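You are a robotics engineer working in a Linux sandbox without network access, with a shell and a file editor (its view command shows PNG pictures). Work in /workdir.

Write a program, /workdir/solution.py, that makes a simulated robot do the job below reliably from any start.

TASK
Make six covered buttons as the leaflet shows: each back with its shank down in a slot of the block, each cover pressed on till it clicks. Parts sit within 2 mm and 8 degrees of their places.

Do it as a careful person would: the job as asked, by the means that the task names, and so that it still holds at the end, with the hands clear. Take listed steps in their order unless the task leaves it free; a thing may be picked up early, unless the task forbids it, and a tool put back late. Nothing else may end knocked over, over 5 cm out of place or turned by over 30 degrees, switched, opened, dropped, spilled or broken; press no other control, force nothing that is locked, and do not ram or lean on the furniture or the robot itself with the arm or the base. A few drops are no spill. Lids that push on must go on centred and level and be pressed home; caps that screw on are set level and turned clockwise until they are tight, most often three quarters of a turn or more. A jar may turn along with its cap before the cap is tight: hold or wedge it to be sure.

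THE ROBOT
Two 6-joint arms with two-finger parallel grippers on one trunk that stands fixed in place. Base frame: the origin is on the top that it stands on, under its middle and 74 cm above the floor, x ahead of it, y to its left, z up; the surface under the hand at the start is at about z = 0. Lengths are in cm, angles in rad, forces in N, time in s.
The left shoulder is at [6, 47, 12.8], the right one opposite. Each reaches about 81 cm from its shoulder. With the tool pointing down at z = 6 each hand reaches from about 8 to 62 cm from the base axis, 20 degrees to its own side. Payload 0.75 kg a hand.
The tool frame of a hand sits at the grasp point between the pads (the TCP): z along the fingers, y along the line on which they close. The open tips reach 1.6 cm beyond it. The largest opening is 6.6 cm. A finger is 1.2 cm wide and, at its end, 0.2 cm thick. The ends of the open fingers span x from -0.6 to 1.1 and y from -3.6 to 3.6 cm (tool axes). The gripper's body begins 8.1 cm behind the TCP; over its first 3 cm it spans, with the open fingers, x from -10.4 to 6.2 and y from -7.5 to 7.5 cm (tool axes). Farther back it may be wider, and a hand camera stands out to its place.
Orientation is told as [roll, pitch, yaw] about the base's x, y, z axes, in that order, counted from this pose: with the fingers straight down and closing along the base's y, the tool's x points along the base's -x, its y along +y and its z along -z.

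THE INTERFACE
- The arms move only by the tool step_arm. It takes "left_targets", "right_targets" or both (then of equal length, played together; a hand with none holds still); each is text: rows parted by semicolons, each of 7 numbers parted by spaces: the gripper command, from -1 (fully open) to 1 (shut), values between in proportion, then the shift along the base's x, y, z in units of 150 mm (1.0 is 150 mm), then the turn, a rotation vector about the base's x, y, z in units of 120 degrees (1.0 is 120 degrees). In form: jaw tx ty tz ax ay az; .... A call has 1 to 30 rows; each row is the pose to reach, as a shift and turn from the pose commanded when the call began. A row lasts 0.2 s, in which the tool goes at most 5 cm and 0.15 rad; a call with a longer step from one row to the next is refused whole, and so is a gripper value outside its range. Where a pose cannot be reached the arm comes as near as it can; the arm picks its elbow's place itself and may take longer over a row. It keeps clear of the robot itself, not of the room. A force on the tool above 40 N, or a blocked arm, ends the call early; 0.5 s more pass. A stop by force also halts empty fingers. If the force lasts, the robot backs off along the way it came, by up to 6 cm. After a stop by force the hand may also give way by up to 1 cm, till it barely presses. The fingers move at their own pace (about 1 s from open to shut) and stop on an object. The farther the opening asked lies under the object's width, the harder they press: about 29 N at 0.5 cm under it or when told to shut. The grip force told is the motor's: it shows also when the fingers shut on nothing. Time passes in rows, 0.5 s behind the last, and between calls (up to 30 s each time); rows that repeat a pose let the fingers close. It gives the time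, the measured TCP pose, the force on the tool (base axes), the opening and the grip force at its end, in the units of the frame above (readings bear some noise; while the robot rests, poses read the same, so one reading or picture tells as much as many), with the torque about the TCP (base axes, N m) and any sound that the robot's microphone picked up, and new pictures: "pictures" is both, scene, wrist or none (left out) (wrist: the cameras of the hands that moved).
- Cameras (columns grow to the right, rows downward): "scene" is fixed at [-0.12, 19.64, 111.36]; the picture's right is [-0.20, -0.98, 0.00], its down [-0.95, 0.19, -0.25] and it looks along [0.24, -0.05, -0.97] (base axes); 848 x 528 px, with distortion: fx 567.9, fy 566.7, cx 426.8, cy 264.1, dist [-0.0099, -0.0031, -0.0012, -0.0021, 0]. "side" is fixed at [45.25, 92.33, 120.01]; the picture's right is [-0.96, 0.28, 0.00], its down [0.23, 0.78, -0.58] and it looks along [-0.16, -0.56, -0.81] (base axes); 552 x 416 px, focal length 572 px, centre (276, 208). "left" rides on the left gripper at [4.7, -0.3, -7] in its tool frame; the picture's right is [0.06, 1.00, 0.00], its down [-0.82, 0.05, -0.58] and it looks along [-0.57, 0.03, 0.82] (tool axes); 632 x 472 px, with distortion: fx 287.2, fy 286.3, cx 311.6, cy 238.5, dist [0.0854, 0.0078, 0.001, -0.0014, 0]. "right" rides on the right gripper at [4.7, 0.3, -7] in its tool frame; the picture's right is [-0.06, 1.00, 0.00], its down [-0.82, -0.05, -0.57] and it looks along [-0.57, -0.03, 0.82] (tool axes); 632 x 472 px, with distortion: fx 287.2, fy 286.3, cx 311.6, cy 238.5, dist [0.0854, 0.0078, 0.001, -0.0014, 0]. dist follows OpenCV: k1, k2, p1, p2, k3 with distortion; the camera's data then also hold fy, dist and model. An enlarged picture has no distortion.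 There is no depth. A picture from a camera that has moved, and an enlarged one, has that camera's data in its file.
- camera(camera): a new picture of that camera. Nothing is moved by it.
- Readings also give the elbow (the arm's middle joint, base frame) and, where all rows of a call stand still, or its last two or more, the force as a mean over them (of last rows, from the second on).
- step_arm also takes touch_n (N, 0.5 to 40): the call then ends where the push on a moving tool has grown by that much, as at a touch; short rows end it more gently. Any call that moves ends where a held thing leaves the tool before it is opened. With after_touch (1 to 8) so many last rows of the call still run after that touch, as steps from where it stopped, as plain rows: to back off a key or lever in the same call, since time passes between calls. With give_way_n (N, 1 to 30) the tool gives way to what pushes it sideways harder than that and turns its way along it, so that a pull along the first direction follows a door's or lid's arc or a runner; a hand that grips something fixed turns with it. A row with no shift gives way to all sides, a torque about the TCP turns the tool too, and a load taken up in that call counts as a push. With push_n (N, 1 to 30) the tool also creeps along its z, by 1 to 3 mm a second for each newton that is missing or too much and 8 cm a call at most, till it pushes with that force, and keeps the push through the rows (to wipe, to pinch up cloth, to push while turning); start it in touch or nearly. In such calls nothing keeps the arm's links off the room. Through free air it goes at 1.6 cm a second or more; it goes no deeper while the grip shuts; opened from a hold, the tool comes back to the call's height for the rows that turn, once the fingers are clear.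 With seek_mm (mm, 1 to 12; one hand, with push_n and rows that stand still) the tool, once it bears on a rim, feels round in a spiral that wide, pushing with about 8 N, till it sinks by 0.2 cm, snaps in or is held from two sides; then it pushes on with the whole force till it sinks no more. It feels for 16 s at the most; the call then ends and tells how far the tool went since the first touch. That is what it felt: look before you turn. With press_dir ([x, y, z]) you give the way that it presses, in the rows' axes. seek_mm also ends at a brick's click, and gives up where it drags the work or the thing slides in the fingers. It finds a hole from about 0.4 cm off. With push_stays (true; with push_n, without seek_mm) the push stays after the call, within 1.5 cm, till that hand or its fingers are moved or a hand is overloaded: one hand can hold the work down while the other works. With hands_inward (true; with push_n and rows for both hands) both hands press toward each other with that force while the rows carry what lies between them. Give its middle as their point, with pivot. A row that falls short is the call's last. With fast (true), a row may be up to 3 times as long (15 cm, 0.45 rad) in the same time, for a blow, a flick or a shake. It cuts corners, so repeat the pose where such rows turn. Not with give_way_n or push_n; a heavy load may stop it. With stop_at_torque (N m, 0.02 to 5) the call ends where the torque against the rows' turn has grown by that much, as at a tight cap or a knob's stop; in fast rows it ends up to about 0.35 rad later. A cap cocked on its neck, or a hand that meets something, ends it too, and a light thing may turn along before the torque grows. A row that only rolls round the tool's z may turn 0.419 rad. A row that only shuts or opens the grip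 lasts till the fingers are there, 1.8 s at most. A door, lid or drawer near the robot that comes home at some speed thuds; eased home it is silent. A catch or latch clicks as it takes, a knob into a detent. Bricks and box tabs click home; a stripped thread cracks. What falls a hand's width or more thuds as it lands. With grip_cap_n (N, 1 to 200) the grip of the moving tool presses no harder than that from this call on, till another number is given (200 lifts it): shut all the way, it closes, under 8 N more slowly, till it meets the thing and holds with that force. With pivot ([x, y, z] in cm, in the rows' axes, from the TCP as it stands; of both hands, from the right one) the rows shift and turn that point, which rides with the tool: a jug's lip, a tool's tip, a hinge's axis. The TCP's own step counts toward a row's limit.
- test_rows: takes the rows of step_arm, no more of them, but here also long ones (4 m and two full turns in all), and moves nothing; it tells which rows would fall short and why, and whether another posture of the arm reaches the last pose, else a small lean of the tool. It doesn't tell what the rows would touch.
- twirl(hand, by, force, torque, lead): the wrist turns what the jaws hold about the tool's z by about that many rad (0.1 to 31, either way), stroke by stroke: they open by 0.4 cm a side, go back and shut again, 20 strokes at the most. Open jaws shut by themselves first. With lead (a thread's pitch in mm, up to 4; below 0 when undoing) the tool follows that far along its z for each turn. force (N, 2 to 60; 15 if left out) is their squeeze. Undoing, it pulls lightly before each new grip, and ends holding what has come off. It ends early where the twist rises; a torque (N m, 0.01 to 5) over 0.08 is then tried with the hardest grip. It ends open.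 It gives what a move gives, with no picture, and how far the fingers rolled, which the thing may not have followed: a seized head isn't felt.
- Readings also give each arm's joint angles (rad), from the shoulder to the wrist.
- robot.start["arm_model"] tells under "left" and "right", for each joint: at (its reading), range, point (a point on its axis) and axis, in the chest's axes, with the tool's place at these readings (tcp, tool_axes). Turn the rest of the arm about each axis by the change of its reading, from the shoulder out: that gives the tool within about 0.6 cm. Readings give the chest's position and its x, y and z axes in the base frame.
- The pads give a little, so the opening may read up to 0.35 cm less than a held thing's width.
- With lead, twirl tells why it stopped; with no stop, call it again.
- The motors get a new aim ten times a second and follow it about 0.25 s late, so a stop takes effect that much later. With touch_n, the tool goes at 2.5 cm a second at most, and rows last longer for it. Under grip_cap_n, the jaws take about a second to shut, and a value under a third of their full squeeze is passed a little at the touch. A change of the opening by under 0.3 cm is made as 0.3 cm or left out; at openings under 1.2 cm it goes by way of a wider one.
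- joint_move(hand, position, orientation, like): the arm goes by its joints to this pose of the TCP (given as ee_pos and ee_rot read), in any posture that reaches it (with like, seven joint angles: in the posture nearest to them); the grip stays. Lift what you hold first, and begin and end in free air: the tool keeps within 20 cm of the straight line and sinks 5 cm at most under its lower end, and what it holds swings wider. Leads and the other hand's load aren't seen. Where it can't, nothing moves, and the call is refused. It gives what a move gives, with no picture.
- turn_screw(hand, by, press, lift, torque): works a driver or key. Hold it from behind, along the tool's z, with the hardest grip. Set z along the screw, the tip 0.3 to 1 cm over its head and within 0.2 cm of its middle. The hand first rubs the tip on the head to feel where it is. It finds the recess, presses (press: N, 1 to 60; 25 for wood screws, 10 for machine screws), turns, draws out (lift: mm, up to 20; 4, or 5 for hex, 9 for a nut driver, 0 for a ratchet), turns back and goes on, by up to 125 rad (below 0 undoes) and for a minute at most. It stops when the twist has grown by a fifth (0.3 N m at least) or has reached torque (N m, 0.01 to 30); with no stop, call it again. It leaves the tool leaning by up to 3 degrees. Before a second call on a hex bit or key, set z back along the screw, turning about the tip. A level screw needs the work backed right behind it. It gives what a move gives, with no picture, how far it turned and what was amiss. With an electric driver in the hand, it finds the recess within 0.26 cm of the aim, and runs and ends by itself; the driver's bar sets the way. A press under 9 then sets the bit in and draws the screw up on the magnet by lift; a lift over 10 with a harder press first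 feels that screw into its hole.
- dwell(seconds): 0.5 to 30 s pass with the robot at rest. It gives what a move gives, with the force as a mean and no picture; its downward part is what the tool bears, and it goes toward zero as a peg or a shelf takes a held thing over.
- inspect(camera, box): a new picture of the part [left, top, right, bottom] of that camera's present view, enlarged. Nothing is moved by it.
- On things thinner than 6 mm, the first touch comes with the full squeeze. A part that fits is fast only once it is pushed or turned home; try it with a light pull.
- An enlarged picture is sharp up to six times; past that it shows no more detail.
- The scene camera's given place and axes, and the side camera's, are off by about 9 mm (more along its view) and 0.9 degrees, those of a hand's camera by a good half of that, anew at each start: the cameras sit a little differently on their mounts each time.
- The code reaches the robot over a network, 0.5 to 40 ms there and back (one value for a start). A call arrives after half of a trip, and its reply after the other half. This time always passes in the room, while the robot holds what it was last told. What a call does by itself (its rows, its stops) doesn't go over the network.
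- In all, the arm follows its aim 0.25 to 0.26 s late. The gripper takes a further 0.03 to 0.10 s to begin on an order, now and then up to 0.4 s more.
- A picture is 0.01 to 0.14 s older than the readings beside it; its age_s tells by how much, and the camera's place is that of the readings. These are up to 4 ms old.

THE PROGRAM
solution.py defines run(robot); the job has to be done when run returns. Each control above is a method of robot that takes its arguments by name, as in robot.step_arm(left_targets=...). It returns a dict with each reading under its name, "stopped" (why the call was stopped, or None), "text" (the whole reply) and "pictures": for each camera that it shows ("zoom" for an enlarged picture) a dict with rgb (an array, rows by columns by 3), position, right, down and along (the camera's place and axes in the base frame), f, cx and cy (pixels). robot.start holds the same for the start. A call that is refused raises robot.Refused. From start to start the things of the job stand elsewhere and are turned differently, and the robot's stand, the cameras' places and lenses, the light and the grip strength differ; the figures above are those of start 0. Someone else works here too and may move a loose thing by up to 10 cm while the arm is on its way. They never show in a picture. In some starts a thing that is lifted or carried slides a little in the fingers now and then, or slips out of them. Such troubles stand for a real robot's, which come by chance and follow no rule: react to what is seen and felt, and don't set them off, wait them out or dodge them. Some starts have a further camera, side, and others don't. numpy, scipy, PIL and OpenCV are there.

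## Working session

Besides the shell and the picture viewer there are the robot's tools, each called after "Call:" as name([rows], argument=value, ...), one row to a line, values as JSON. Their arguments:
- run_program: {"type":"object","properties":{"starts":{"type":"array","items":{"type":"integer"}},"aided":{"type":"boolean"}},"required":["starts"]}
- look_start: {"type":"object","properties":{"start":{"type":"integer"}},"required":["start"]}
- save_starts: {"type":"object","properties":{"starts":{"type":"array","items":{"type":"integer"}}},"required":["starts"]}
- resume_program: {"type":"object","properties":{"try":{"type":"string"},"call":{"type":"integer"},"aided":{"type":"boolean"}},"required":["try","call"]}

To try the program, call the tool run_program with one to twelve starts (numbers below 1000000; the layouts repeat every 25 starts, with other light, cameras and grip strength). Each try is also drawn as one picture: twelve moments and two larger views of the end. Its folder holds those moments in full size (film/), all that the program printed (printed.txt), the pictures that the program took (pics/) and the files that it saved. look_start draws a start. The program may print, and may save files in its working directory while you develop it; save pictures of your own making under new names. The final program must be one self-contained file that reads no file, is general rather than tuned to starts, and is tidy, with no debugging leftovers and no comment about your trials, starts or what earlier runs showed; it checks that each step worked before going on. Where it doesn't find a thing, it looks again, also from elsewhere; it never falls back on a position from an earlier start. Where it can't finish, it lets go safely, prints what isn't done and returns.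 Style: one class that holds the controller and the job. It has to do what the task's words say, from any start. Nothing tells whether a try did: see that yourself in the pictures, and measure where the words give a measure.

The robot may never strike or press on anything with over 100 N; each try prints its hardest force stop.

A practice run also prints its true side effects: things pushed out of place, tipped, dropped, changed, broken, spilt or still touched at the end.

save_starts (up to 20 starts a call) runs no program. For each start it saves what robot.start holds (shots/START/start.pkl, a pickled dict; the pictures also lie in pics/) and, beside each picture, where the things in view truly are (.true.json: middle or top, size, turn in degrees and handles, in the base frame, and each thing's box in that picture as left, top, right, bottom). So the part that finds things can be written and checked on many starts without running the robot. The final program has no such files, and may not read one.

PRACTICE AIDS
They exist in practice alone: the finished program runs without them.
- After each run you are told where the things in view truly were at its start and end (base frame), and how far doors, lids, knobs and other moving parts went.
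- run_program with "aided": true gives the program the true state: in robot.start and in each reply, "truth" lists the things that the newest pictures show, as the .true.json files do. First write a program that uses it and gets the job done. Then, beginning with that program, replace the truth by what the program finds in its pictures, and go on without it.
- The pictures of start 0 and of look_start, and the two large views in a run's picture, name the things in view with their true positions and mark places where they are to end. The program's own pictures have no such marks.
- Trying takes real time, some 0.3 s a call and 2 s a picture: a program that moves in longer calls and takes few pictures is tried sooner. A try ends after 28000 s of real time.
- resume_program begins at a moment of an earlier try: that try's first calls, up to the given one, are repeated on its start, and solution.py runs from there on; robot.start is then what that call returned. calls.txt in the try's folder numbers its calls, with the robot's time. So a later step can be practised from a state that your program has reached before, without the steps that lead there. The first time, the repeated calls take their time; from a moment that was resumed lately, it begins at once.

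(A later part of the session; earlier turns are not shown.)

```bash
cd /workdir && ls && wc -l src/*.py dev/*.py && cat src/00_head.py src/10_pictures.py src/12_things.py
```

```text
dev
mont.py
pic.py
pics
runs
shots
solution.py
src
start0
tmp
   126 src/00_head.py
   173 src/10_pictures.py
   115 src/12_things.py
   123 src/14_parts.py
    50 src/20_arm.py
   157 src/22_motion.py
   165 src/30_survey.py
   274 src/40_job.py
    40 dev/base.py
    66 dev/collect.py
    16 dev/crops.py
    18 dev/dbg1.py
    15 dev/dbg2.py
     8 dev/ds.py
    74 dev/exp1.py
    17 dev/exp2.py
    82 dev/exp3.py
    19 dev/layouts.py
    29 dev/lib.py
    46 dev/meas_block.py
    29 dev/meas_finger.py
    57 dev/meas_finger2.py
    31 dev/meas_finger3.py
    17 dev/meas_kin.py
    29 dev/meas_parts.py
    40 dev/meas_parts2.py
    17 dev/plot2.py
    27 dev/plot3.py
    13 dev/plot4.py
    15 dev/spy.py
    34 dev/test_detect.py
    24 dev/test_scene.py
    65 dev/wrap.py
  2011 total
"""Makes six covered buttons: backs into the slots of the block, then covers pressed onto them.

Lengths are in cm and angles in rad. Poses are 4x4 matrices. A part's frame lies in the middle
of its top with z up; a back's y axis runs along its shank. The block's frame lies in the middle
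of its top, y along the slots and x toward the row of large buttons.
"""
from types import SimpleNamespace as Record

import cv2
import numpy as np
from numpy.linalg import inv, norm
from scipy import ndimage
from scipy.optimize import least_squares
from scipy.spatial.transform import Rotation

X, Y, Z = np.eye(3)
DOWN = np.diag([-1.0, 1.0, -1.0])
HANDS = ("left", "right")
OPEN = 6.6
CARRY_HEIGHT, FREE_HEIGHT = 7.0, 12.0
TIPS = np.array([0.33, 0.0, 1.6])
EASEL = np.array([[x, y, z] for x, z in ((0, 0), (13.5, 26.5), (19.3, 0)) for y in (-21, 21)])
AREA = np.array([[4.0, -36.0], [64.0, 72.0]])
BLOCK_HALF, BLOCK_TOP = np.array([6.72, 10.47]), 2.0
SLOTS = np.array([[x, y, 0.0] for x in (3.1, -3.5) for y in (6.8, 0.0, -6.8)])
# The leaflet's steps in order: each kind of part with the number of the slot that it goes to.
STEPS = [("large back", 2), ("large back", 1), ("large back", 0),
         ("small back", 5), ("small back", 4), ("small back", 3),
         ("red cover", 2), ("yellow cover", 1), ("blue cover", 0),
         ("orange cover", 5), ("pink cover", 4), ("green cover", 3)]
BACKS = {"large back": 2.0, "small back": 1.5}
COVERS = {"red cover": 2.2, "yellow cover": 2.2, "blue cover": 2.2,
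          "orange cover": 1.7, "pink cover": 1.7, "green cover": 1.7}
RADIUS = {**BACKS, **COVERS}
# Heights: of the part, of its top over the block when home, and from its top down to where it is gripped.
SHAPES = {**dict.fromkeys(BACKS, Record(height=1.6, seat=0.8, grip=0.5)),
          **dict.fromkeys(COVERS, Record(height=1.4, seat=1.5, grip=0.9))}
HUES = {"red cover": 1, "yellow cover": 45, "blue cover": 218,
        "orange cover": 23, "pink cover": 318, "green cover": 136}
EDGE, FIRST_EDGE = 0.0, -1.0
# How far each joint's command has to lead it before it overcomes its friction.
FRICTION = np.array([0.0022, 0.0, 0.006, 0.002, 0.001, 0.002])
SHOULDER_FRICTION = np.array([0, 0.0003, 0, 0, 0, 0])
STIFFNESS = np.array([43.0, 265.0, 227.0, 78.0, 37.0, 10.4]) * 100
# Balls (x, y, z, radius in the tool's frame) that enclose the gripper and the wrist.
HULL = np.array([[0.3, 3.2, 0.8, 0.9], [0.3, -3.2, 0.8, 0.9], [0.3, 4, -2.5, 1.5], [0.3, -4, -2.5, 1.5],
                 [0, 5.5, -6, 2], [0, -5.5, -6, 2], [0, 5, -9.5, 2.8], [0, -5, -9.5, 2.8],
                 [4.2, 0, -8.7, 2.3], [-8, 0, -10, 2.8], [-8.5, 0, -13, 3], [-4, 0, -12, 3],
                 [0, 0, -15, 4], [0, 0, -21, 4]])


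def turn(vector):
    return Rotation.from_rotvec(np.array(vector, float)).as_matrix()


def turn_of(matrix):
    return Rotation.from_matrix(matrix[:3, :3]).as_rotvec()


def frame(rotation=np.eye(3), origin=(0, 0, 0)):
    pose = np.eye(4)
    pose[:3, :3], pose[:3, 3] = rotation, origin
    return pose


def camera_pose(picture):
    axes = np.column_stack([picture["right"], picture["down"], picture["along"]])
    return frame(Rotation.from_matrix(axes).as_matrix(), picture["position"])


def shift(vector):
    return frame(origin=vector)


def carry(pose, points):
    return np.asarray(points) @ pose[:3, :3].T + pose[:3, 3]


def unit(vectors):
    return vectors / (norm(vectors, axis=-1, keepdims=True) + 1e-12)


def swing(a, b):
    """The shortest rotation vector that takes direction a to direction b."""
    axis = np.cross(a, b)
    return unit(axis) * np.arctan2(norm(axis), np.dot(a, b))


def tilt_of(pose):
    return norm(swing(Z, pose[:3, 2]))


def levelled(pose):
    return frame(turn(swing(pose[:3, 2], Z)) @ pose[:3, :3], pose[:3, 3])


def apart(a, b):
    """The level distance between two poses."""
    return norm(a[:2, 3] - b[:2, 3])


def grid(*axes):
    return np.stack(np.meshgrid(*axes, indexing="ij"), -1).reshape(-1, len(axes)).astype(float)


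class Setback(Exception):
    """A step did not work; it may be tried again."""


class ButtonMaker:
    def __init__(self, robot):
        self.robot, self.state = robot, dict(robot.start)
        self.scene_error = np.eye(4)
        self.block = self.leaflet = None
        self.boards, self.loose, self.failed_grasps = [], [], []
        self.filled, self.pressed, self.clicked = {}, set(), False
        self.arms = {}
        for hand in HANDS:
            model = robot.start["arm_model"][hand]
            corners = np.array([*model["point"][1:6:2], model["tcp"]])
            mount = inv(self.reading(hand)) @ camera_pose(robot.start["pictures"][hand])
            self.arms[hand] = Record(
                shoulder=corners[0] + robot.start["chest position"], lengths=norm(np.diff(corners, axis=0), axis=1),
                mount=mount, camera=mount, twist=np.zeros(3), offset=np.zeros(3), calibrated=False,
                aim=self.reading(hand), slack=np.zeros(6), gap=OPEN, held=None)

    # ------------------------------------------------------------------ pictures

    def as_view(self, picture, hand=None):
        rgb = picture["rgb"].astype(np.float32)
        view = Record(rgb=cv2.GaussianBlur(rgb, (0, 0), 0.8), size=np.array(rgb.shape[1::-1]),
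                      focal=np.array([picture["f"], picture.get("fy", picture["f"])]),
                      centre=np.array([picture["cx"], picture["cy"]]),
                      lens=picture.get("dist", np.zeros(5)), hand=hand)
        view.clear = np.zeros(rgb.shape[:2], np.float32)
        view.clear[3:-3, 3:-3] = 1
        if hand:
            view.pose = self.where(hand) @ self.arms[hand].camera
            self.hide_fingers(view)
        else:
            view.pose = self.scene_error @ camera_pose(picture)
        if self.leaflet is not None:
            corners = carry(inv(view.pose) @ self.leaflet, EASEL)
            inside = (corners + np.linspace(0, 1, 20)[:, None, None, None] * (corners[:, None] - corners)).reshape(-1, 3)
            self.hide(view, inside[inside[:, 2] > 1])
        return view

    def look(self, camera, box=None):
        """A picture without distortion of the whole view or of a box of it."""
        size = np.array(self.robot.start["pictures"][camera]["rgb"].shape[1::-1])
        box = [0, 0, *size] if box is None else np.clip(box, 0, np.tile(size, 2))
        reply = self.robot.inspect(camera=camera, box=[int(value) for value in box])
        return self.as_view(reply["pictures"]["zoom"], camera if camera in HANDS else None)

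    def look_at(self, camera, points):
        """An enlarged picture that takes in these points of the base frame."""
        whole = self.as_view(self.robot.start["pictures"][camera], camera if camera in HANDS else None)
        pixels = self.pixels(whole, points)
        low = np.clip(pixels.min(0), 0, whole.size - 100)
        return self.look(camera, [*low, *np.maximum(pixels.max(0), low + 100)])

    @staticmethod
    def project(view, points):
        """Pixels of points that are given in the camera's frame."""
        depth = np.maximum(points[..., 2], 0.05)
        x, y = points[..., 0] / depth, points[..., 1] / depth
        k1, k2, p1, p2, _ = view.lens
        square = np.minimum(x * x + y * y, 3.0)
        gain = 1 + square * (k1 + square * k2)
        bent = np.stack([x * gain + 2 * p1 * x * y + p2 * (square + 2 * x * x),
                         y * gain + 2 * p2 * x * y + p1 * (square + 2 * y * y)], -1)
        return view.centre + view.focal * bent

    def pixels(self, view, points):
        """Pixels of points that are given in the base frame."""
        return self.project(view, carry(inv(view.pose), points))

    @staticmethod
    def sample(image, pixels):
        flat = pixels.reshape(-1, pixels.shape[-2], 2).astype(np.float32)
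        values = [cv2.remap(image, flat[i:i + 30000], None, cv2.INTER_LINEAR)
                  for i in range(0, len(flat), 30000)]
        return np.concatenate(values).reshape(pixels.shape[:-1] + image.shape[2:])

    def hide(self, view, points):
        """Marks what lies behind the hull of these points (camera's frame) as not to be used."""
        if len(points):
            corners = np.clip(self.project(view, points), -30000, 30000).astype(np.int32)
            cv2.fillConvexPoly(view.clear, cv2.convexHull(corners), 0)

    def hide_fingers(self, view):
        inner = self.state[view.hand + "_finger_gap"] / 2 - 0.12
        wedge = np.array([[0.7, 0, 1.7], [0.7, 0.5, 1.7], [-0.7, 0, 1.7], [2.5, 0, -5], [-1.9, 0, -5],
                          [2.5, 2.5, -5], [2.5, 9, -5], [-9, 9, -5], [-9, 0, -5]]) + inner * Y
        for side in (-1, 1):
            self.hide(view, carry(inv(self.arms[view.hand].camera), wedge * [1, side, 1]))

    def plan_view(self, view, low, high, height, scale):
        """The picture laid onto a level plane: rows go along x and columns along y."""
        xs, ys = (np.arange(low[i], high[i], 1 / scale) for i in (0, 1))
        pixels = self.pixels(view, grid(xs, ys, [height])).reshape(len(xs), len(ys), 2)
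        return Record(rgb=self.sample(view.rgb, pixels), clear=self.sample(view.clear, pixels) > 0.99,
                      low=np.array(low[:2], float), scale=scale, height=height)

    # ------------------------------------------------------------------ outlines and their fit

    @staticmethod
    def stroke(start, end, count, kind=EDGE):
        """Outline rows hold a point, the line's direction there and its kind or printed width."""
        start, end = np.array(start, float), np.array(end, float)
        points = start + (end - start) * ((np.arange(count) + 1) / (count + 1))[:, None]
        return np.column_stack([points, np.tile(unit(end - start), (count, 1)), np.full(count, kind)])

    def rectangle(self, middle, half_x, half_y, spacing):
        corners = np.array([[1, -1, 0], [1, 1, 0], [-1, 1, 0], [-1, -1, 0]]) * [half_x, half_y, 0] + middle
        return np.vstack([self.stroke(a, b, max(2, int(norm(b - a) / spacing)))
                          for a, b in zip(corners, np.roll(corners, -1, 0))])

    @staticmethod
    def circle(middle, radius, count, kind=EDGE):
        angles = np.linspace(0, 2 * np.pi, count, endpoint=False)
        out = np.column_stack([np.cos(angles), np.sin(angles), 0 * angles])
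        return np.column_stack([middle + radius * out, np.cross(Z, out), np.full(count, kind)])

    def silhouette(self, profile, eye, count):
        """Where rays from the eye graze a round part with this profile of radii and heights."""
        rows = self.circle(0, 1, count)
        spread = (profile[:, 0] - (rows[:, :3] @ eye)[:, None]) / np.maximum(eye[2] - profile[:, 1], 0.1)
        radius, height = profile[spread.argmax(1)].T
        rows[:, :3] = rows[:, :3] * radius[:, None] + height[:, None] * Z
        return rows

    def trace(self, view, pose, outline):
        """Pixels of an outline at this pose in the camera's frame, and their outward normals."""
        pixels = self.project(view, carry(pose, outline[:, :3]))
        ahead = self.project(view, carry(pose, outline[:, :3] + 0.01 * outline[:, 3:6]))
        return pixels, unit(ahead - pixels)[:, ::-1] * [-1, 1]

    def match_edges(self, view, pose, outline, reach):
        """For each outline point, the picture's edge across it within reach, and how clear it is."""
        pixels, across = self.trace(view, pose, outline)
        kinds = outline[:, 6]
        beside = outline[:, :3] + np.maximum(kinds, 0)[:, None] * np.cross(outline[:, 3:6], Z)
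        widths = np.abs(np.sum((self.project(view, carry(pose, beside)) - pixels) * across, 1))
        flank = np.where(kinds > 0, 0.7 * widths + 1.5, 1.0)[:, None, None] * across[:, None]
        steps = np.arange(-reach - 0.5, reach + 0.6, 0.5)
        strip = pixels[:, None] + steps[:, None] * across[:, None]
        inner, middle, outer = (self.sample(view.rgb, strip + side * flank) for side in (-1, 0, 1))
        slope = norm(outer - inner, axis=-1)
        ridge = norm(middle - (outer + inner) / 2, axis=-1) - 0.3 * slope
        response = np.where(kinds[:, None] > 0, ridge, slope) / (middle.mean((1, 2))[:, None] + 40)
        response *= (self.sample(view.clear, strip) > 0.99) & (self.sample(view.clear, pixels)[:, None] > 0.99)
        before, peak, after = response[:, :-2], response[:, 1:-1], response[:, 2:]
        strength = np.where((peak > before) & (peak >= after) & (np.minimum(before, after) > 0), peak, 0)
        merit = strength * np.exp(-0.5 * (steps[1:-1] / reach) ** 2)
        passed = np.cumsum(strength > 0.08, 1) - (strength > 0.08)
        merit[(kinds[:, None] == FIRST_EDGE) & (passed > 0)] = 0
        best = np.arange(len(outline)), merit.argmax(1)
        bend = np.minimum(before[best] - 2 * peak[best] + after[best], -1e-9)
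        offset = steps[1:-1][best[1]] + np.clip(0.25 * (before[best] - after[best]) / bend, -0.5, 0.5)
        return pixels + offset[:, None] * across, across, np.clip((strength[best] - 0.025) / 0.06, 0, 1)

    def fit(self, view, pose, outline_for, reaches, doubt=(2.0, 0.5)):
        """Moves a pose (camera's frame) till its outline lies on the picture's edges.

        outline_for gives the outline as seen from a point; doubt is how far, in cm and rad, the
        first pose may be off. Gives the pose, the share of the outline met and its covariance.
        """
        first, stiffness = pose, np.diag(np.repeat(doubt, 3) ** -2.0)
        for reach in reaches:
            outline = outline_for(inv(pose)[:3, 3])
            edges, across, weights = self.match_edges(view, pose, outline, reach)
            noise = max(0.5, reach / 5)
            for _ in range(4):
                points = carry(pose, outline[:, :3])
                pixels = self.project(view, points)
                misses = np.sum((edges - pixels) * across, 1)
                slopes = np.stack([np.sum((self.project(view, points + 1e-3 * axis) - pixels) * across, 1)
                                   for axis in (X, Y, Z)], 1) * 1e3
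                jacobian = np.hstack([slopes, np.cross(points - pose[:3, 3], slopes)])
                trust = weights / (noise**2 + misses**2)
                covariance = inv(jacobian.T @ (jacobian * trust[:, None]) + stiffness)
                gone = np.r_[pose[:3, 3] - first[:3, 3], turn_of(pose @ inv(first))]
                step = covariance @ (jacobian.T @ (trust * misses) - stiffness @ gone)
                pose = frame(turn(step[3:]) @ pose[:3, :3], pose[:3, 3] + step[:3])
        shown = self.sample(view.clear, pixels) > 0.99
        met = np.sum(weights * np.exp(-0.5 * misses**2))
        return Record(pose=pose, share=met / max(shown.sum(), 20), shown=shown.mean(), covariance=covariance)

    def edge_score(self, view, poses, outline, flank):
        """How well an outline lies on edges at each of many like poses in the camera's frame."""
        _, across = self.trace(view, poses[len(poses) // 2], outline)
        points = outline[:, :3] @ poses[:, :3, :3].transpose(0, 2, 1) + poses[:, None, :3, 3]
        pixels = self.project(view, points)
        shade = np.log(view.rgb + 12)
        sides = [self.sample(shade, pixels + side * flank * across) for side in (-1, 1)]
        contrast = norm(sides[0] - sides[1], axis=-1) * (np.minimum(*sides).min(-1) > 2.4)
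        return np.mean(contrast / (contrast + 0.3), 1)

    # ------------------------------------------------------------------ fingers, block, leaflet

    def find_fingers(self, view):
        """The camera's true place on the hand, from the edges of the open fingers; or None."""
        strokes = []
        for side in (-1, 1):
            near, far = TIPS + [0.514, side * OPEN / 2, 0], TIPS + [-0.514, side * OPEN / 2, 0]
            strokes += [self.stroke(near + [0, side * 0.076, 0], near + [0.98, side * 1.22, -4], 20),
                        self.stroke(near, far, 12), self.stroke(far, far + [-1.04, 0, -6], 24)]
        outline = np.vstack(strokes)
        whole = Record(**{**vars(view), "clear": np.ones_like(view.clear)})
        offsets = grid(np.arange(-1.2, 1.21, 0.06), np.arange(-1.2, 1.21, 0.06), np.arange(-2.1, 2.11, 0.15))
        poses = np.tile(inv(self.arms[view.hand].camera), (len(offsets), 1, 1))
        poses[:, :3, 3] += offsets
        best = poses[self.edge_score(whole, poses, outline[::2], 2.5).argmax()]
        fitted = self.fit(whole, best, lambda eye: outline, (6, 3, 2), (1.0, 0.006))
        return inv(fitted.pose) if fitted.share > 0.6 else None

    @staticmethod
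    def darkness(plan):
        """How much darker than its surroundings each narrow mark of a plan view is, from 0 to 1."""
        grey = plan.rgb.mean(2)
        size = int(0.55 * plan.scale) * 2 + 1
        ground = cv2.morphologyEx(grey, cv2.MORPH_CLOSE, cv2.getStructuringElement(cv2.MORPH_ELLIPSE, (size, size)))
        return (ground - grey) / (ground + 25) * plan.clear

    def block_guesses(self, view, low, high):
        """The likeliest rough poses of the block within an area, from the pattern of its slots."""
        plan = self.plan_view(view, np.subtract(low, 9), np.add(high, 9), BLOCK_TOP, 8)
        smooth, dark = cv2.blur(plan.rgb, (9, 9)), self.darkness(plan)
        marks = cv2.GaussianBlur(dark * (np.ptp(smooth, axis=2) < 0.4 * (smooth.max(2) + 10)), (0, 0), 1.5)
        marks = cv2.GaussianBlur(cv2.dilate(marks, np.ones((7, 7))), (0, 0), 2.0) - 1.5 * cv2.blur(dark, (33, 33))
        places = grid(np.arange(low[0], high[0], 0.25), np.arange(low[1], high[1], 0.25))
        yaws = np.radians(np.arange(-45, 46, 3))
        eye = view.pose[:3, 3]
        spread = np.array([[1 + 0.8 * (slot in self.filled) / (eye[2] - 2.8)] for slot in range(len(SLOTS))])
        scores = []
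        for yaw in yaws:
            slots = eye[:2] + spread * (places[:, None] + (SLOTS @ turn(yaw * Z).T - eye)[:, :2])
            scores.append(self.sample(marks, ((slots - plan.low) * plan.scale)[..., ::-1]).mean(1))
        best, best_yaws = np.max(scores, 0), yaws[np.argmax(scores, 0)]
        for _ in range(8):
            place, yaw = places[best.argmax()], best_yaws[best.argmax()]
            yield frame(turn(yaw * Z), [*place, BLOCK_TOP])
            if self.block is not None:
                yield frame(self.block[:3, :3], [*place, BLOCK_TOP])
            best[norm(places - place, axis=1) < 2] = -1

    def block_outline(self, eye, fine):
        """What shows of the block and the parts in it from a point in the block's frame."""
        rows = [self.rectangle(0, *BLOCK_HALF, 0.3)] + [self.rectangle(slot, 0.27, 0.67, 0.25) for slot in SLOTS]
        if fine:
            rows += [self.circle(slot, 2.173 if slot[0] > 0 else 1.672, 48, 0.055) for slot in SLOTS]
        rows = np.vstack(rows)
        for slot in sorted(self.filled, key=lambda slot: -norm(SLOTS[slot] - eye)):
            kind = self.filled[slot]
            top = SLOTS[slot] + SHAPES[kind].seat * Z
            for height in np.linspace(0, top[2], 3):
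                rise = ((height - rows[:, 2]) / (eye[2] - rows[:, 2]))[:, None]
                rows = rows[norm(rows[:, :2] + rise * (eye[:2] - rows[:, :2]) - top[:2], axis=1) > RADIUS[kind] + 0.08]
            own = self.part_outline(kind, eye - top, 2 if fine else 0)[::4]
            rows = np.vstack([rows, own + [*top, 0, 0, 0, 0]])
        return rows

    def fit_block(self, view, guess, rough):
        """Fits the block from a pose that may be off by rough; gives it in the base frame."""
        pose = inv(view.pose) @ guess
        scale = view.focal[0] / max(norm(pose[:3, 3]), 11)
        if rough > 0.3:
            reaches = [max(2, rough * share * scale) for share in (1, 0.7, 0.4, 0.25)]
            pose = self.fit(view, pose, lambda eye: self.block_outline(eye, False), reaches, (rough, 0.05)).pose
        reaches = [max(1.5, reach * scale) for reach in (0.25, 0.15, 0.08, 0.06)]
        fitted = self.fit(view, pose, lambda eye: self.block_outline(eye, True), reaches, (rough / 2, rough / 20))
        fitted.pose = view.pose @ fitted.pose
        fitted.share *= min(1, fitted.shown / 0.08)
        return fitted

    def find_block(self, view, low, high):
        """The block's pose as a picture shows it within an area; or None."""
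        best = Record(share=0.55, pose=None)
        for guess in self.block_guesses(view, low, high):
            best = max(best, self.fit_block(view, guess, 0.9), key=lambda fitted: fitted.share)
            if best.share > 0.82:
                break
        return best.pose

    def find_boards(self, view):
        """The outlines of the wooden boards."""
        plan = self.plan_view(view, *AREA, 0.8, 2)
        hue, saturation, _ = cv2.split(cv2.cvtColor(plan.rgb / 255, cv2.COLOR_RGB2HSV))
        wood = ndimage.binary_fill_holes((hue > 10) & (hue < 50) & (saturation > 0.3))
        labels, count = ndimage.label(ndimage.binary_opening(wood, np.ones((9, 9))))
        patches = [np.argwhere(labels == index + 1) / plan.scale + plan.low for index in range(count)]
        return [cv2.boxPoints(cv2.minAreaRect(patch.astype(np.float32))) for patch in patches if len(patch) > 500]

    def find_leaflet(self, view):
        """The pose of the middle of the leaflet's foot, x pointing away from its reader; or None."""
        sheet = self.rectangle([14.85, 0, 0], 14.85, 21, 2.5)
        outward = np.cross(sheet[:, 3:6], Z)
        lean = frame(turn(-1.1 * Y))
        white = np.log(view.rgb.min(2) + 12)
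        best = np.array([*(self.block[:2, 3] + [16, 0]), 0.0])
        for spans, margin in (((14, 18, 0.6), 1.0), ((1.5, 1.5, 0.06), 0.35)):
            places = best + grid(*(np.linspace(-span, span, 29) for span in spans))
            cos, sin = np.cos(places[:, 2:]), np.sin(places[:, 2:])
            sides = []
            for side in (-1, 1):
                x, y, z = carry(lean, sheet[:, :3] + side * margin * outward).T
                points = np.stack([places[:, :1] + cos * x - sin * y, places[:, 1:2] + sin * x + cos * y,
                                   z + 0 * cos], -1)
                sides.append(self.sample(white, self.pixels(view, points)))
            scores = np.mean(np.clip(sides[0] - sides[1], -0.3, 1.0) * (np.minimum(*sides) > 2.4), 1)
            best = places[scores.argmax()]
        return frame(turn(best[2] * Z), [*best[:2], 0]) if scores.max() > 0.12 else None
```

```bash
cd /workdir && cat src/14_parts.py src/20_arm.py
```

```text
    # ------------------------------------------------------------------ backs and covers

    def spot_dashes(self, plan):
        """Level poses at dark dashes on a plain grey ground, as on the top of a back."""
        dark = self.darkness(plan)
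        labels, _ = ndimage.label(dark > 0.2)
        around = np.array([[x, y, 0] for x in (-0.5, 0.5) for y in (-0.7, -0.25, 0.25, 0.7)])
        for index, box in enumerate(ndimage.find_objects(labels), 1):
            mark = dark[box] * (labels[box] == index)
            points = (np.argwhere(mark > mark.max() / 2) + [box[0].start, box[1].start]) / plan.scale + plan.low
            if not 0.12 < len(points) / plan.scale**2 < 1.1:
                continue
            spread, axes = np.linalg.eigh(np.cov(points.T))
            width, length = np.sqrt(12 * np.abs(spread))
            if not (1.0 < length < 2.3 and width < length / 3.3):
                continue
            pose = frame(turn(np.arctan2(-axes[0, 1], axes[1, 1]) * Z), [*points.mean(0), plan.height])
            ground = self.sample(plan.rgb, ((carry(pose, around)[:, :2] - plan.low) * plan.scale)[:, ::-1])
            colour = np.median(ground, 0)
            plain = np.median(norm(ground - colour, axis=1)) < 0.2 * colour.max()
            if plain and np.ptp(colour) < 0.5 * colour.max() and colour.max() > 40:
                yield pose

    @staticmethod
    def spot_rings(plan):
        """Level poses at the middles of concentric rings, as on the top of a cover."""
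        along_x, along_y = np.gradient(np.log(plan.rgb + 12), axis=(0, 1))
        grain = ((along_x + 1j * along_y) ** 2).sum(2) * plan.clear
        grain /= np.abs(grain) + (0.45 / plan.scale) ** 2
        span = np.arange(-int(1.2 * plan.scale), int(1.2 * plan.scale) + 1) / plan.scale
        offset = span[:, None] + 1j * span
        band = (np.abs(offset) > 0.15) & (np.abs(offset) < 1.1)
        kernel = np.exp(2j * np.angle(offset)) * band / band.sum()
        score = sum(cv2.filter2D(part(grain).astype(np.float32), -1, part(kernel).astype(np.float32))
                    for part in (np.real, np.imag))
        peaks = (score > 0.27) & (score == ndimage.maximum_filter(score, int(2.5 * plan.scale)))
        for peak in np.argwhere(peaks):
            yield shift([*(peak / plan.scale + plan.low), plan.height])

    def part_outline(self, kind, eye, detail=2):
        radius = RADIUS[kind]
        if kind in BACKS:
            levels = [[self.rectangle(0, 0.152, 0.803, 0.09), self.circle(0, radius - 0.143, 90, FIRST_EDGE)],
                      [], [self.circle(-0.159 * Z, radius, 90)]]
        else:
            profile = np.array([[radius, -1.33], [radius, -0.61], [0.96 * radius, -0.4], [0.645 * radius, -0.13]])
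            levels = [[self.circle(0, 0.141 * radius, 24, FIRST_EDGE),
                       self.circle(-0.039 * Z, 0.377 * radius, 48, FIRST_EDGE)],
                      [self.circle(-0.13 * Z, 0.645 * radius, 60, FIRST_EDGE), self.silhouette(profile, eye, 90)],
                      [self.circle(-0.056 * Z, 0.471 * radius, 48)]]
        return np.vstack([rows for level in levels[:detail + 1] for rows in level])

    def fit_part(self, view, kind, pose, turn_doubt=0.15):
        """Fits a part from a rough pose in the camera's frame."""
        scale = view.focal[0] / pose[2, 3]
        wide = (0.5, 0.3) if kind in BACKS else (0.25, 0.15)
        for detail, reaches in enumerate([wide, (0.15, 0.08), (0.05, 0.04)]):
            fitted = self.fit(view, pose, lambda eye: self.part_outline(kind, eye, detail),
                              [max(1.5, reach * scale) for reach in reaches],
                              (1.0, turn_doubt if detail or kind in BACKS else 0.02))
            pose = fitted.pose
        return fitted

    def cover_kinds(self, view, pose):
        """The covers whose colour could be the one seen at this pose (camera's frame), best first."""
        points = np.vstack([self.circle(-0.07 * radius**2 * Z, radius, 40)[:, :3]
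                            for radius in np.arange(0.35, 1.55, 0.1)])
        pixels = self.project(view, carry(pose, points))
        colours = self.sample(view.rgb, pixels)[self.sample(view.clear, pixels) > 0.99]
        if len(colours) < 200:
            return []
        hue, saturation, value = cv2.cvtColor(colours[None] / 255, cv2.COLOR_RGB2HSV)[0].T
        telling = np.argsort(saturation * np.minimum(value / np.median(value), 1) - 0.15 * (value > 0.97))[-100:]
        if np.median(saturation[telling]) < 0.2:
            return []
        mean = np.mean(np.exp(1j * np.radians(hue[telling])))
        misses = {kind: abs(np.angle(mean / np.exp(1j * np.radians(angle)), deg=True)) for kind, angle in HUES.items()}
        return [kind for kind in sorted(misses, key=misses.get) if misses[kind] < min(45, min(misses.values()) + 14)]

    def parts_in(self, view, low, high, height=1.8):
        """All backs and covers that a picture shows within an area at about this height."""
        plan = self.plan_view(view, low, high, height, 12)
        to_camera = inv(view.pose)
        choices = [[(kind, to_camera @ pose @ frame(turn(tilt * Y))) for tilt in (0, 0.5, -0.5, 0.85, -0.85)
                    for kind in BACKS] for pose in self.spot_dashes(plan)]
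        choices += [[(kind, to_camera @ pose) for kind in self.cover_kinds(view, to_camera @ pose)]
                    for pose in self.spot_rings(plan)]
        parts = []
        for guesses in choices:
            for kind, guess in guesses:
                fitted = self.fit_part(view, kind, guess)
                pose = view.pose @ fitted.pose
                merit = fitted.share - 0.1 * ((pose[2, 3] - height) / (1.2 + 0.06 * guess[2, 3])) ** 4
                if fitted.shown > 0.5 and pose[2, 2] > 0.4 and merit > 0.6:
                    pose = pose if view.hand else self.at_height(view, levelled(pose), height)
                    parts.append(Record(kind=kind, pose=pose, merit=merit))
                    if merit > 0.85:
                        break
        return self.distinct(sorted(parts, key=lambda part: -part.merit))

    @staticmethod
    def distinct(parts):
        """Of parts that were seen at one place, the first."""
        return [part for index, part in enumerate(parts)
                if all(apart(part.pose, other.pose) > 2.0 for other in parts[:index])]

    @staticmethod
    def at_height(view, pose, height):
        """A pose moved along the camera's ray to this height."""
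        ray = pose[:3, 3] - view.pose[:3, 3]
        return shift(ray * (height - pose[2, 3]) / ray[2]) @ pose

    def refit(self, view, kind, pose):
        """The pose of a part that is known to lie near this one, turned as nearly like it as can be; or None."""
        fitted = self.fit_part(view, kind, inv(view.pose) @ pose)
        found = [Record(kind=kind, pose=view.pose @ fitted.pose, merit=fitted.share * (fitted.shown > 0.4))]
        if found[0].merit < 0.78:
            found += self.parts_in(view, pose[:2, 3] - 3, pose[:2, 3] + 3, pose[2, 3])
        best = max((part for part in found if part.kind == kind), key=lambda part: part.merit)
        if best.merit < 0.6:
            return None
        x, y, _ = best.pose[:3, :3].T @ pose[:3, 0]
        return best.pose @ frame(turn((np.pi * (x < 0) if kind in BACKS else np.arctan2(y, x)) * Z))
    # ------------------------------------------------------------------ arm geometry

    def reading(self, hand):
        rotation = Rotation.from_euler("xyz", self.state[hand + "_ee_rot"]).as_matrix() @ DOWN
        return frame(rotation, self.state[hand + "_ee_pos"])

    def forward(self, hand, q):
        """Tool pose for the angles of waist, shoulder, elbow, forearm, wrist and roll."""
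        arm = self.arms[hand]
        waist = turn(q[0] * Z)
        forearm = waist @ turn((q[1] + q[2]) * Y)
        tool = forearm @ turn(q[3] * Z) @ turn(q[4] * Y) @ turn(q[5] * Z)
        links = np.array([waist @ turn(q[1] * Y) @ Z, forearm @ Z, tool @ Z])
        return frame(tool, arm.shoulder + arm.lengths @ links)

    def joints(self, hand, pose):
        """Joint angles for a tool pose with the elbow up; it is straight where out of reach."""
        arm = self.arms[hand]
        upper, fore, tool = arm.lengths
        wrist = pose[:3, 3] - tool * pose[:3, 2] - arm.shoulder
        waist = np.arctan2(wrist[1], wrist[0])
        elbow = np.arccos(np.clip((wrist @ wrist - upper**2 - fore**2) / (2 * upper * fore), -1, 1))
        shoulder = (np.arctan2(norm(wrist[:2]), wrist[2])
                    - np.arctan2(fore * np.sin(elbow), upper + fore * np.cos(elbow)))
        rest = (turn(waist * Z) @ turn((shoulder + elbow) * Y)).T @ pose[:3, :3]
        return np.array([waist, shoulder, elbow, np.arctan2(rest[1, 2], rest[0, 2]),
                         np.arccos(np.clip(rest[2, 2], -1, 1)), np.arctan2(rest[2, 1], -rest[2, 0])])

    def reachable(self, hand, pose, spare=0.0):
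        q = self.joints(hand, pose)
        low = np.array([-2.6, -1.5, 0.2, -1.5, 0.25, -3.0]) + spare
        high = np.array([2.6, 1.4, 2.88, 1.5, 2.17, 3.0]) - spare * np.array([1, 0.2, 0.3, 1, 1, 1])
        return bool(np.all((q > low) & (q < high)))

    def from_polar(self, hand, polar):
        """Tool pose from bearing, radius and height about the shoulder, two leans and a roll."""
        bearing, radius, height, lean_x, lean_y, roll = polar
        about = turn(bearing * Z)
        origin = self.arms[hand].shoulder * [1, 1, 0] + about @ [radius, 0, height]
        return frame(about @ turn([lean_x, lean_y, 0]) @ turn(roll * Z) @ DOWN, origin)

    def to_polar(self, hand, pose):
        offset = pose[:3, 3] - self.arms[hand].shoulder
        bearing = np.arctan2(offset[1], offset[0])
        local = turn(-bearing * Z) @ pose[:3, :3] @ DOWN
        lean = swing(Z, local[:, 2])
        rolled = turn(-lean) @ local
        return np.array([bearing, norm(offset[:2]), pose[2, 3], lean[0], lean[1],
                         np.arctan2(rolled[1, 0], rolled[0, 0])])
```

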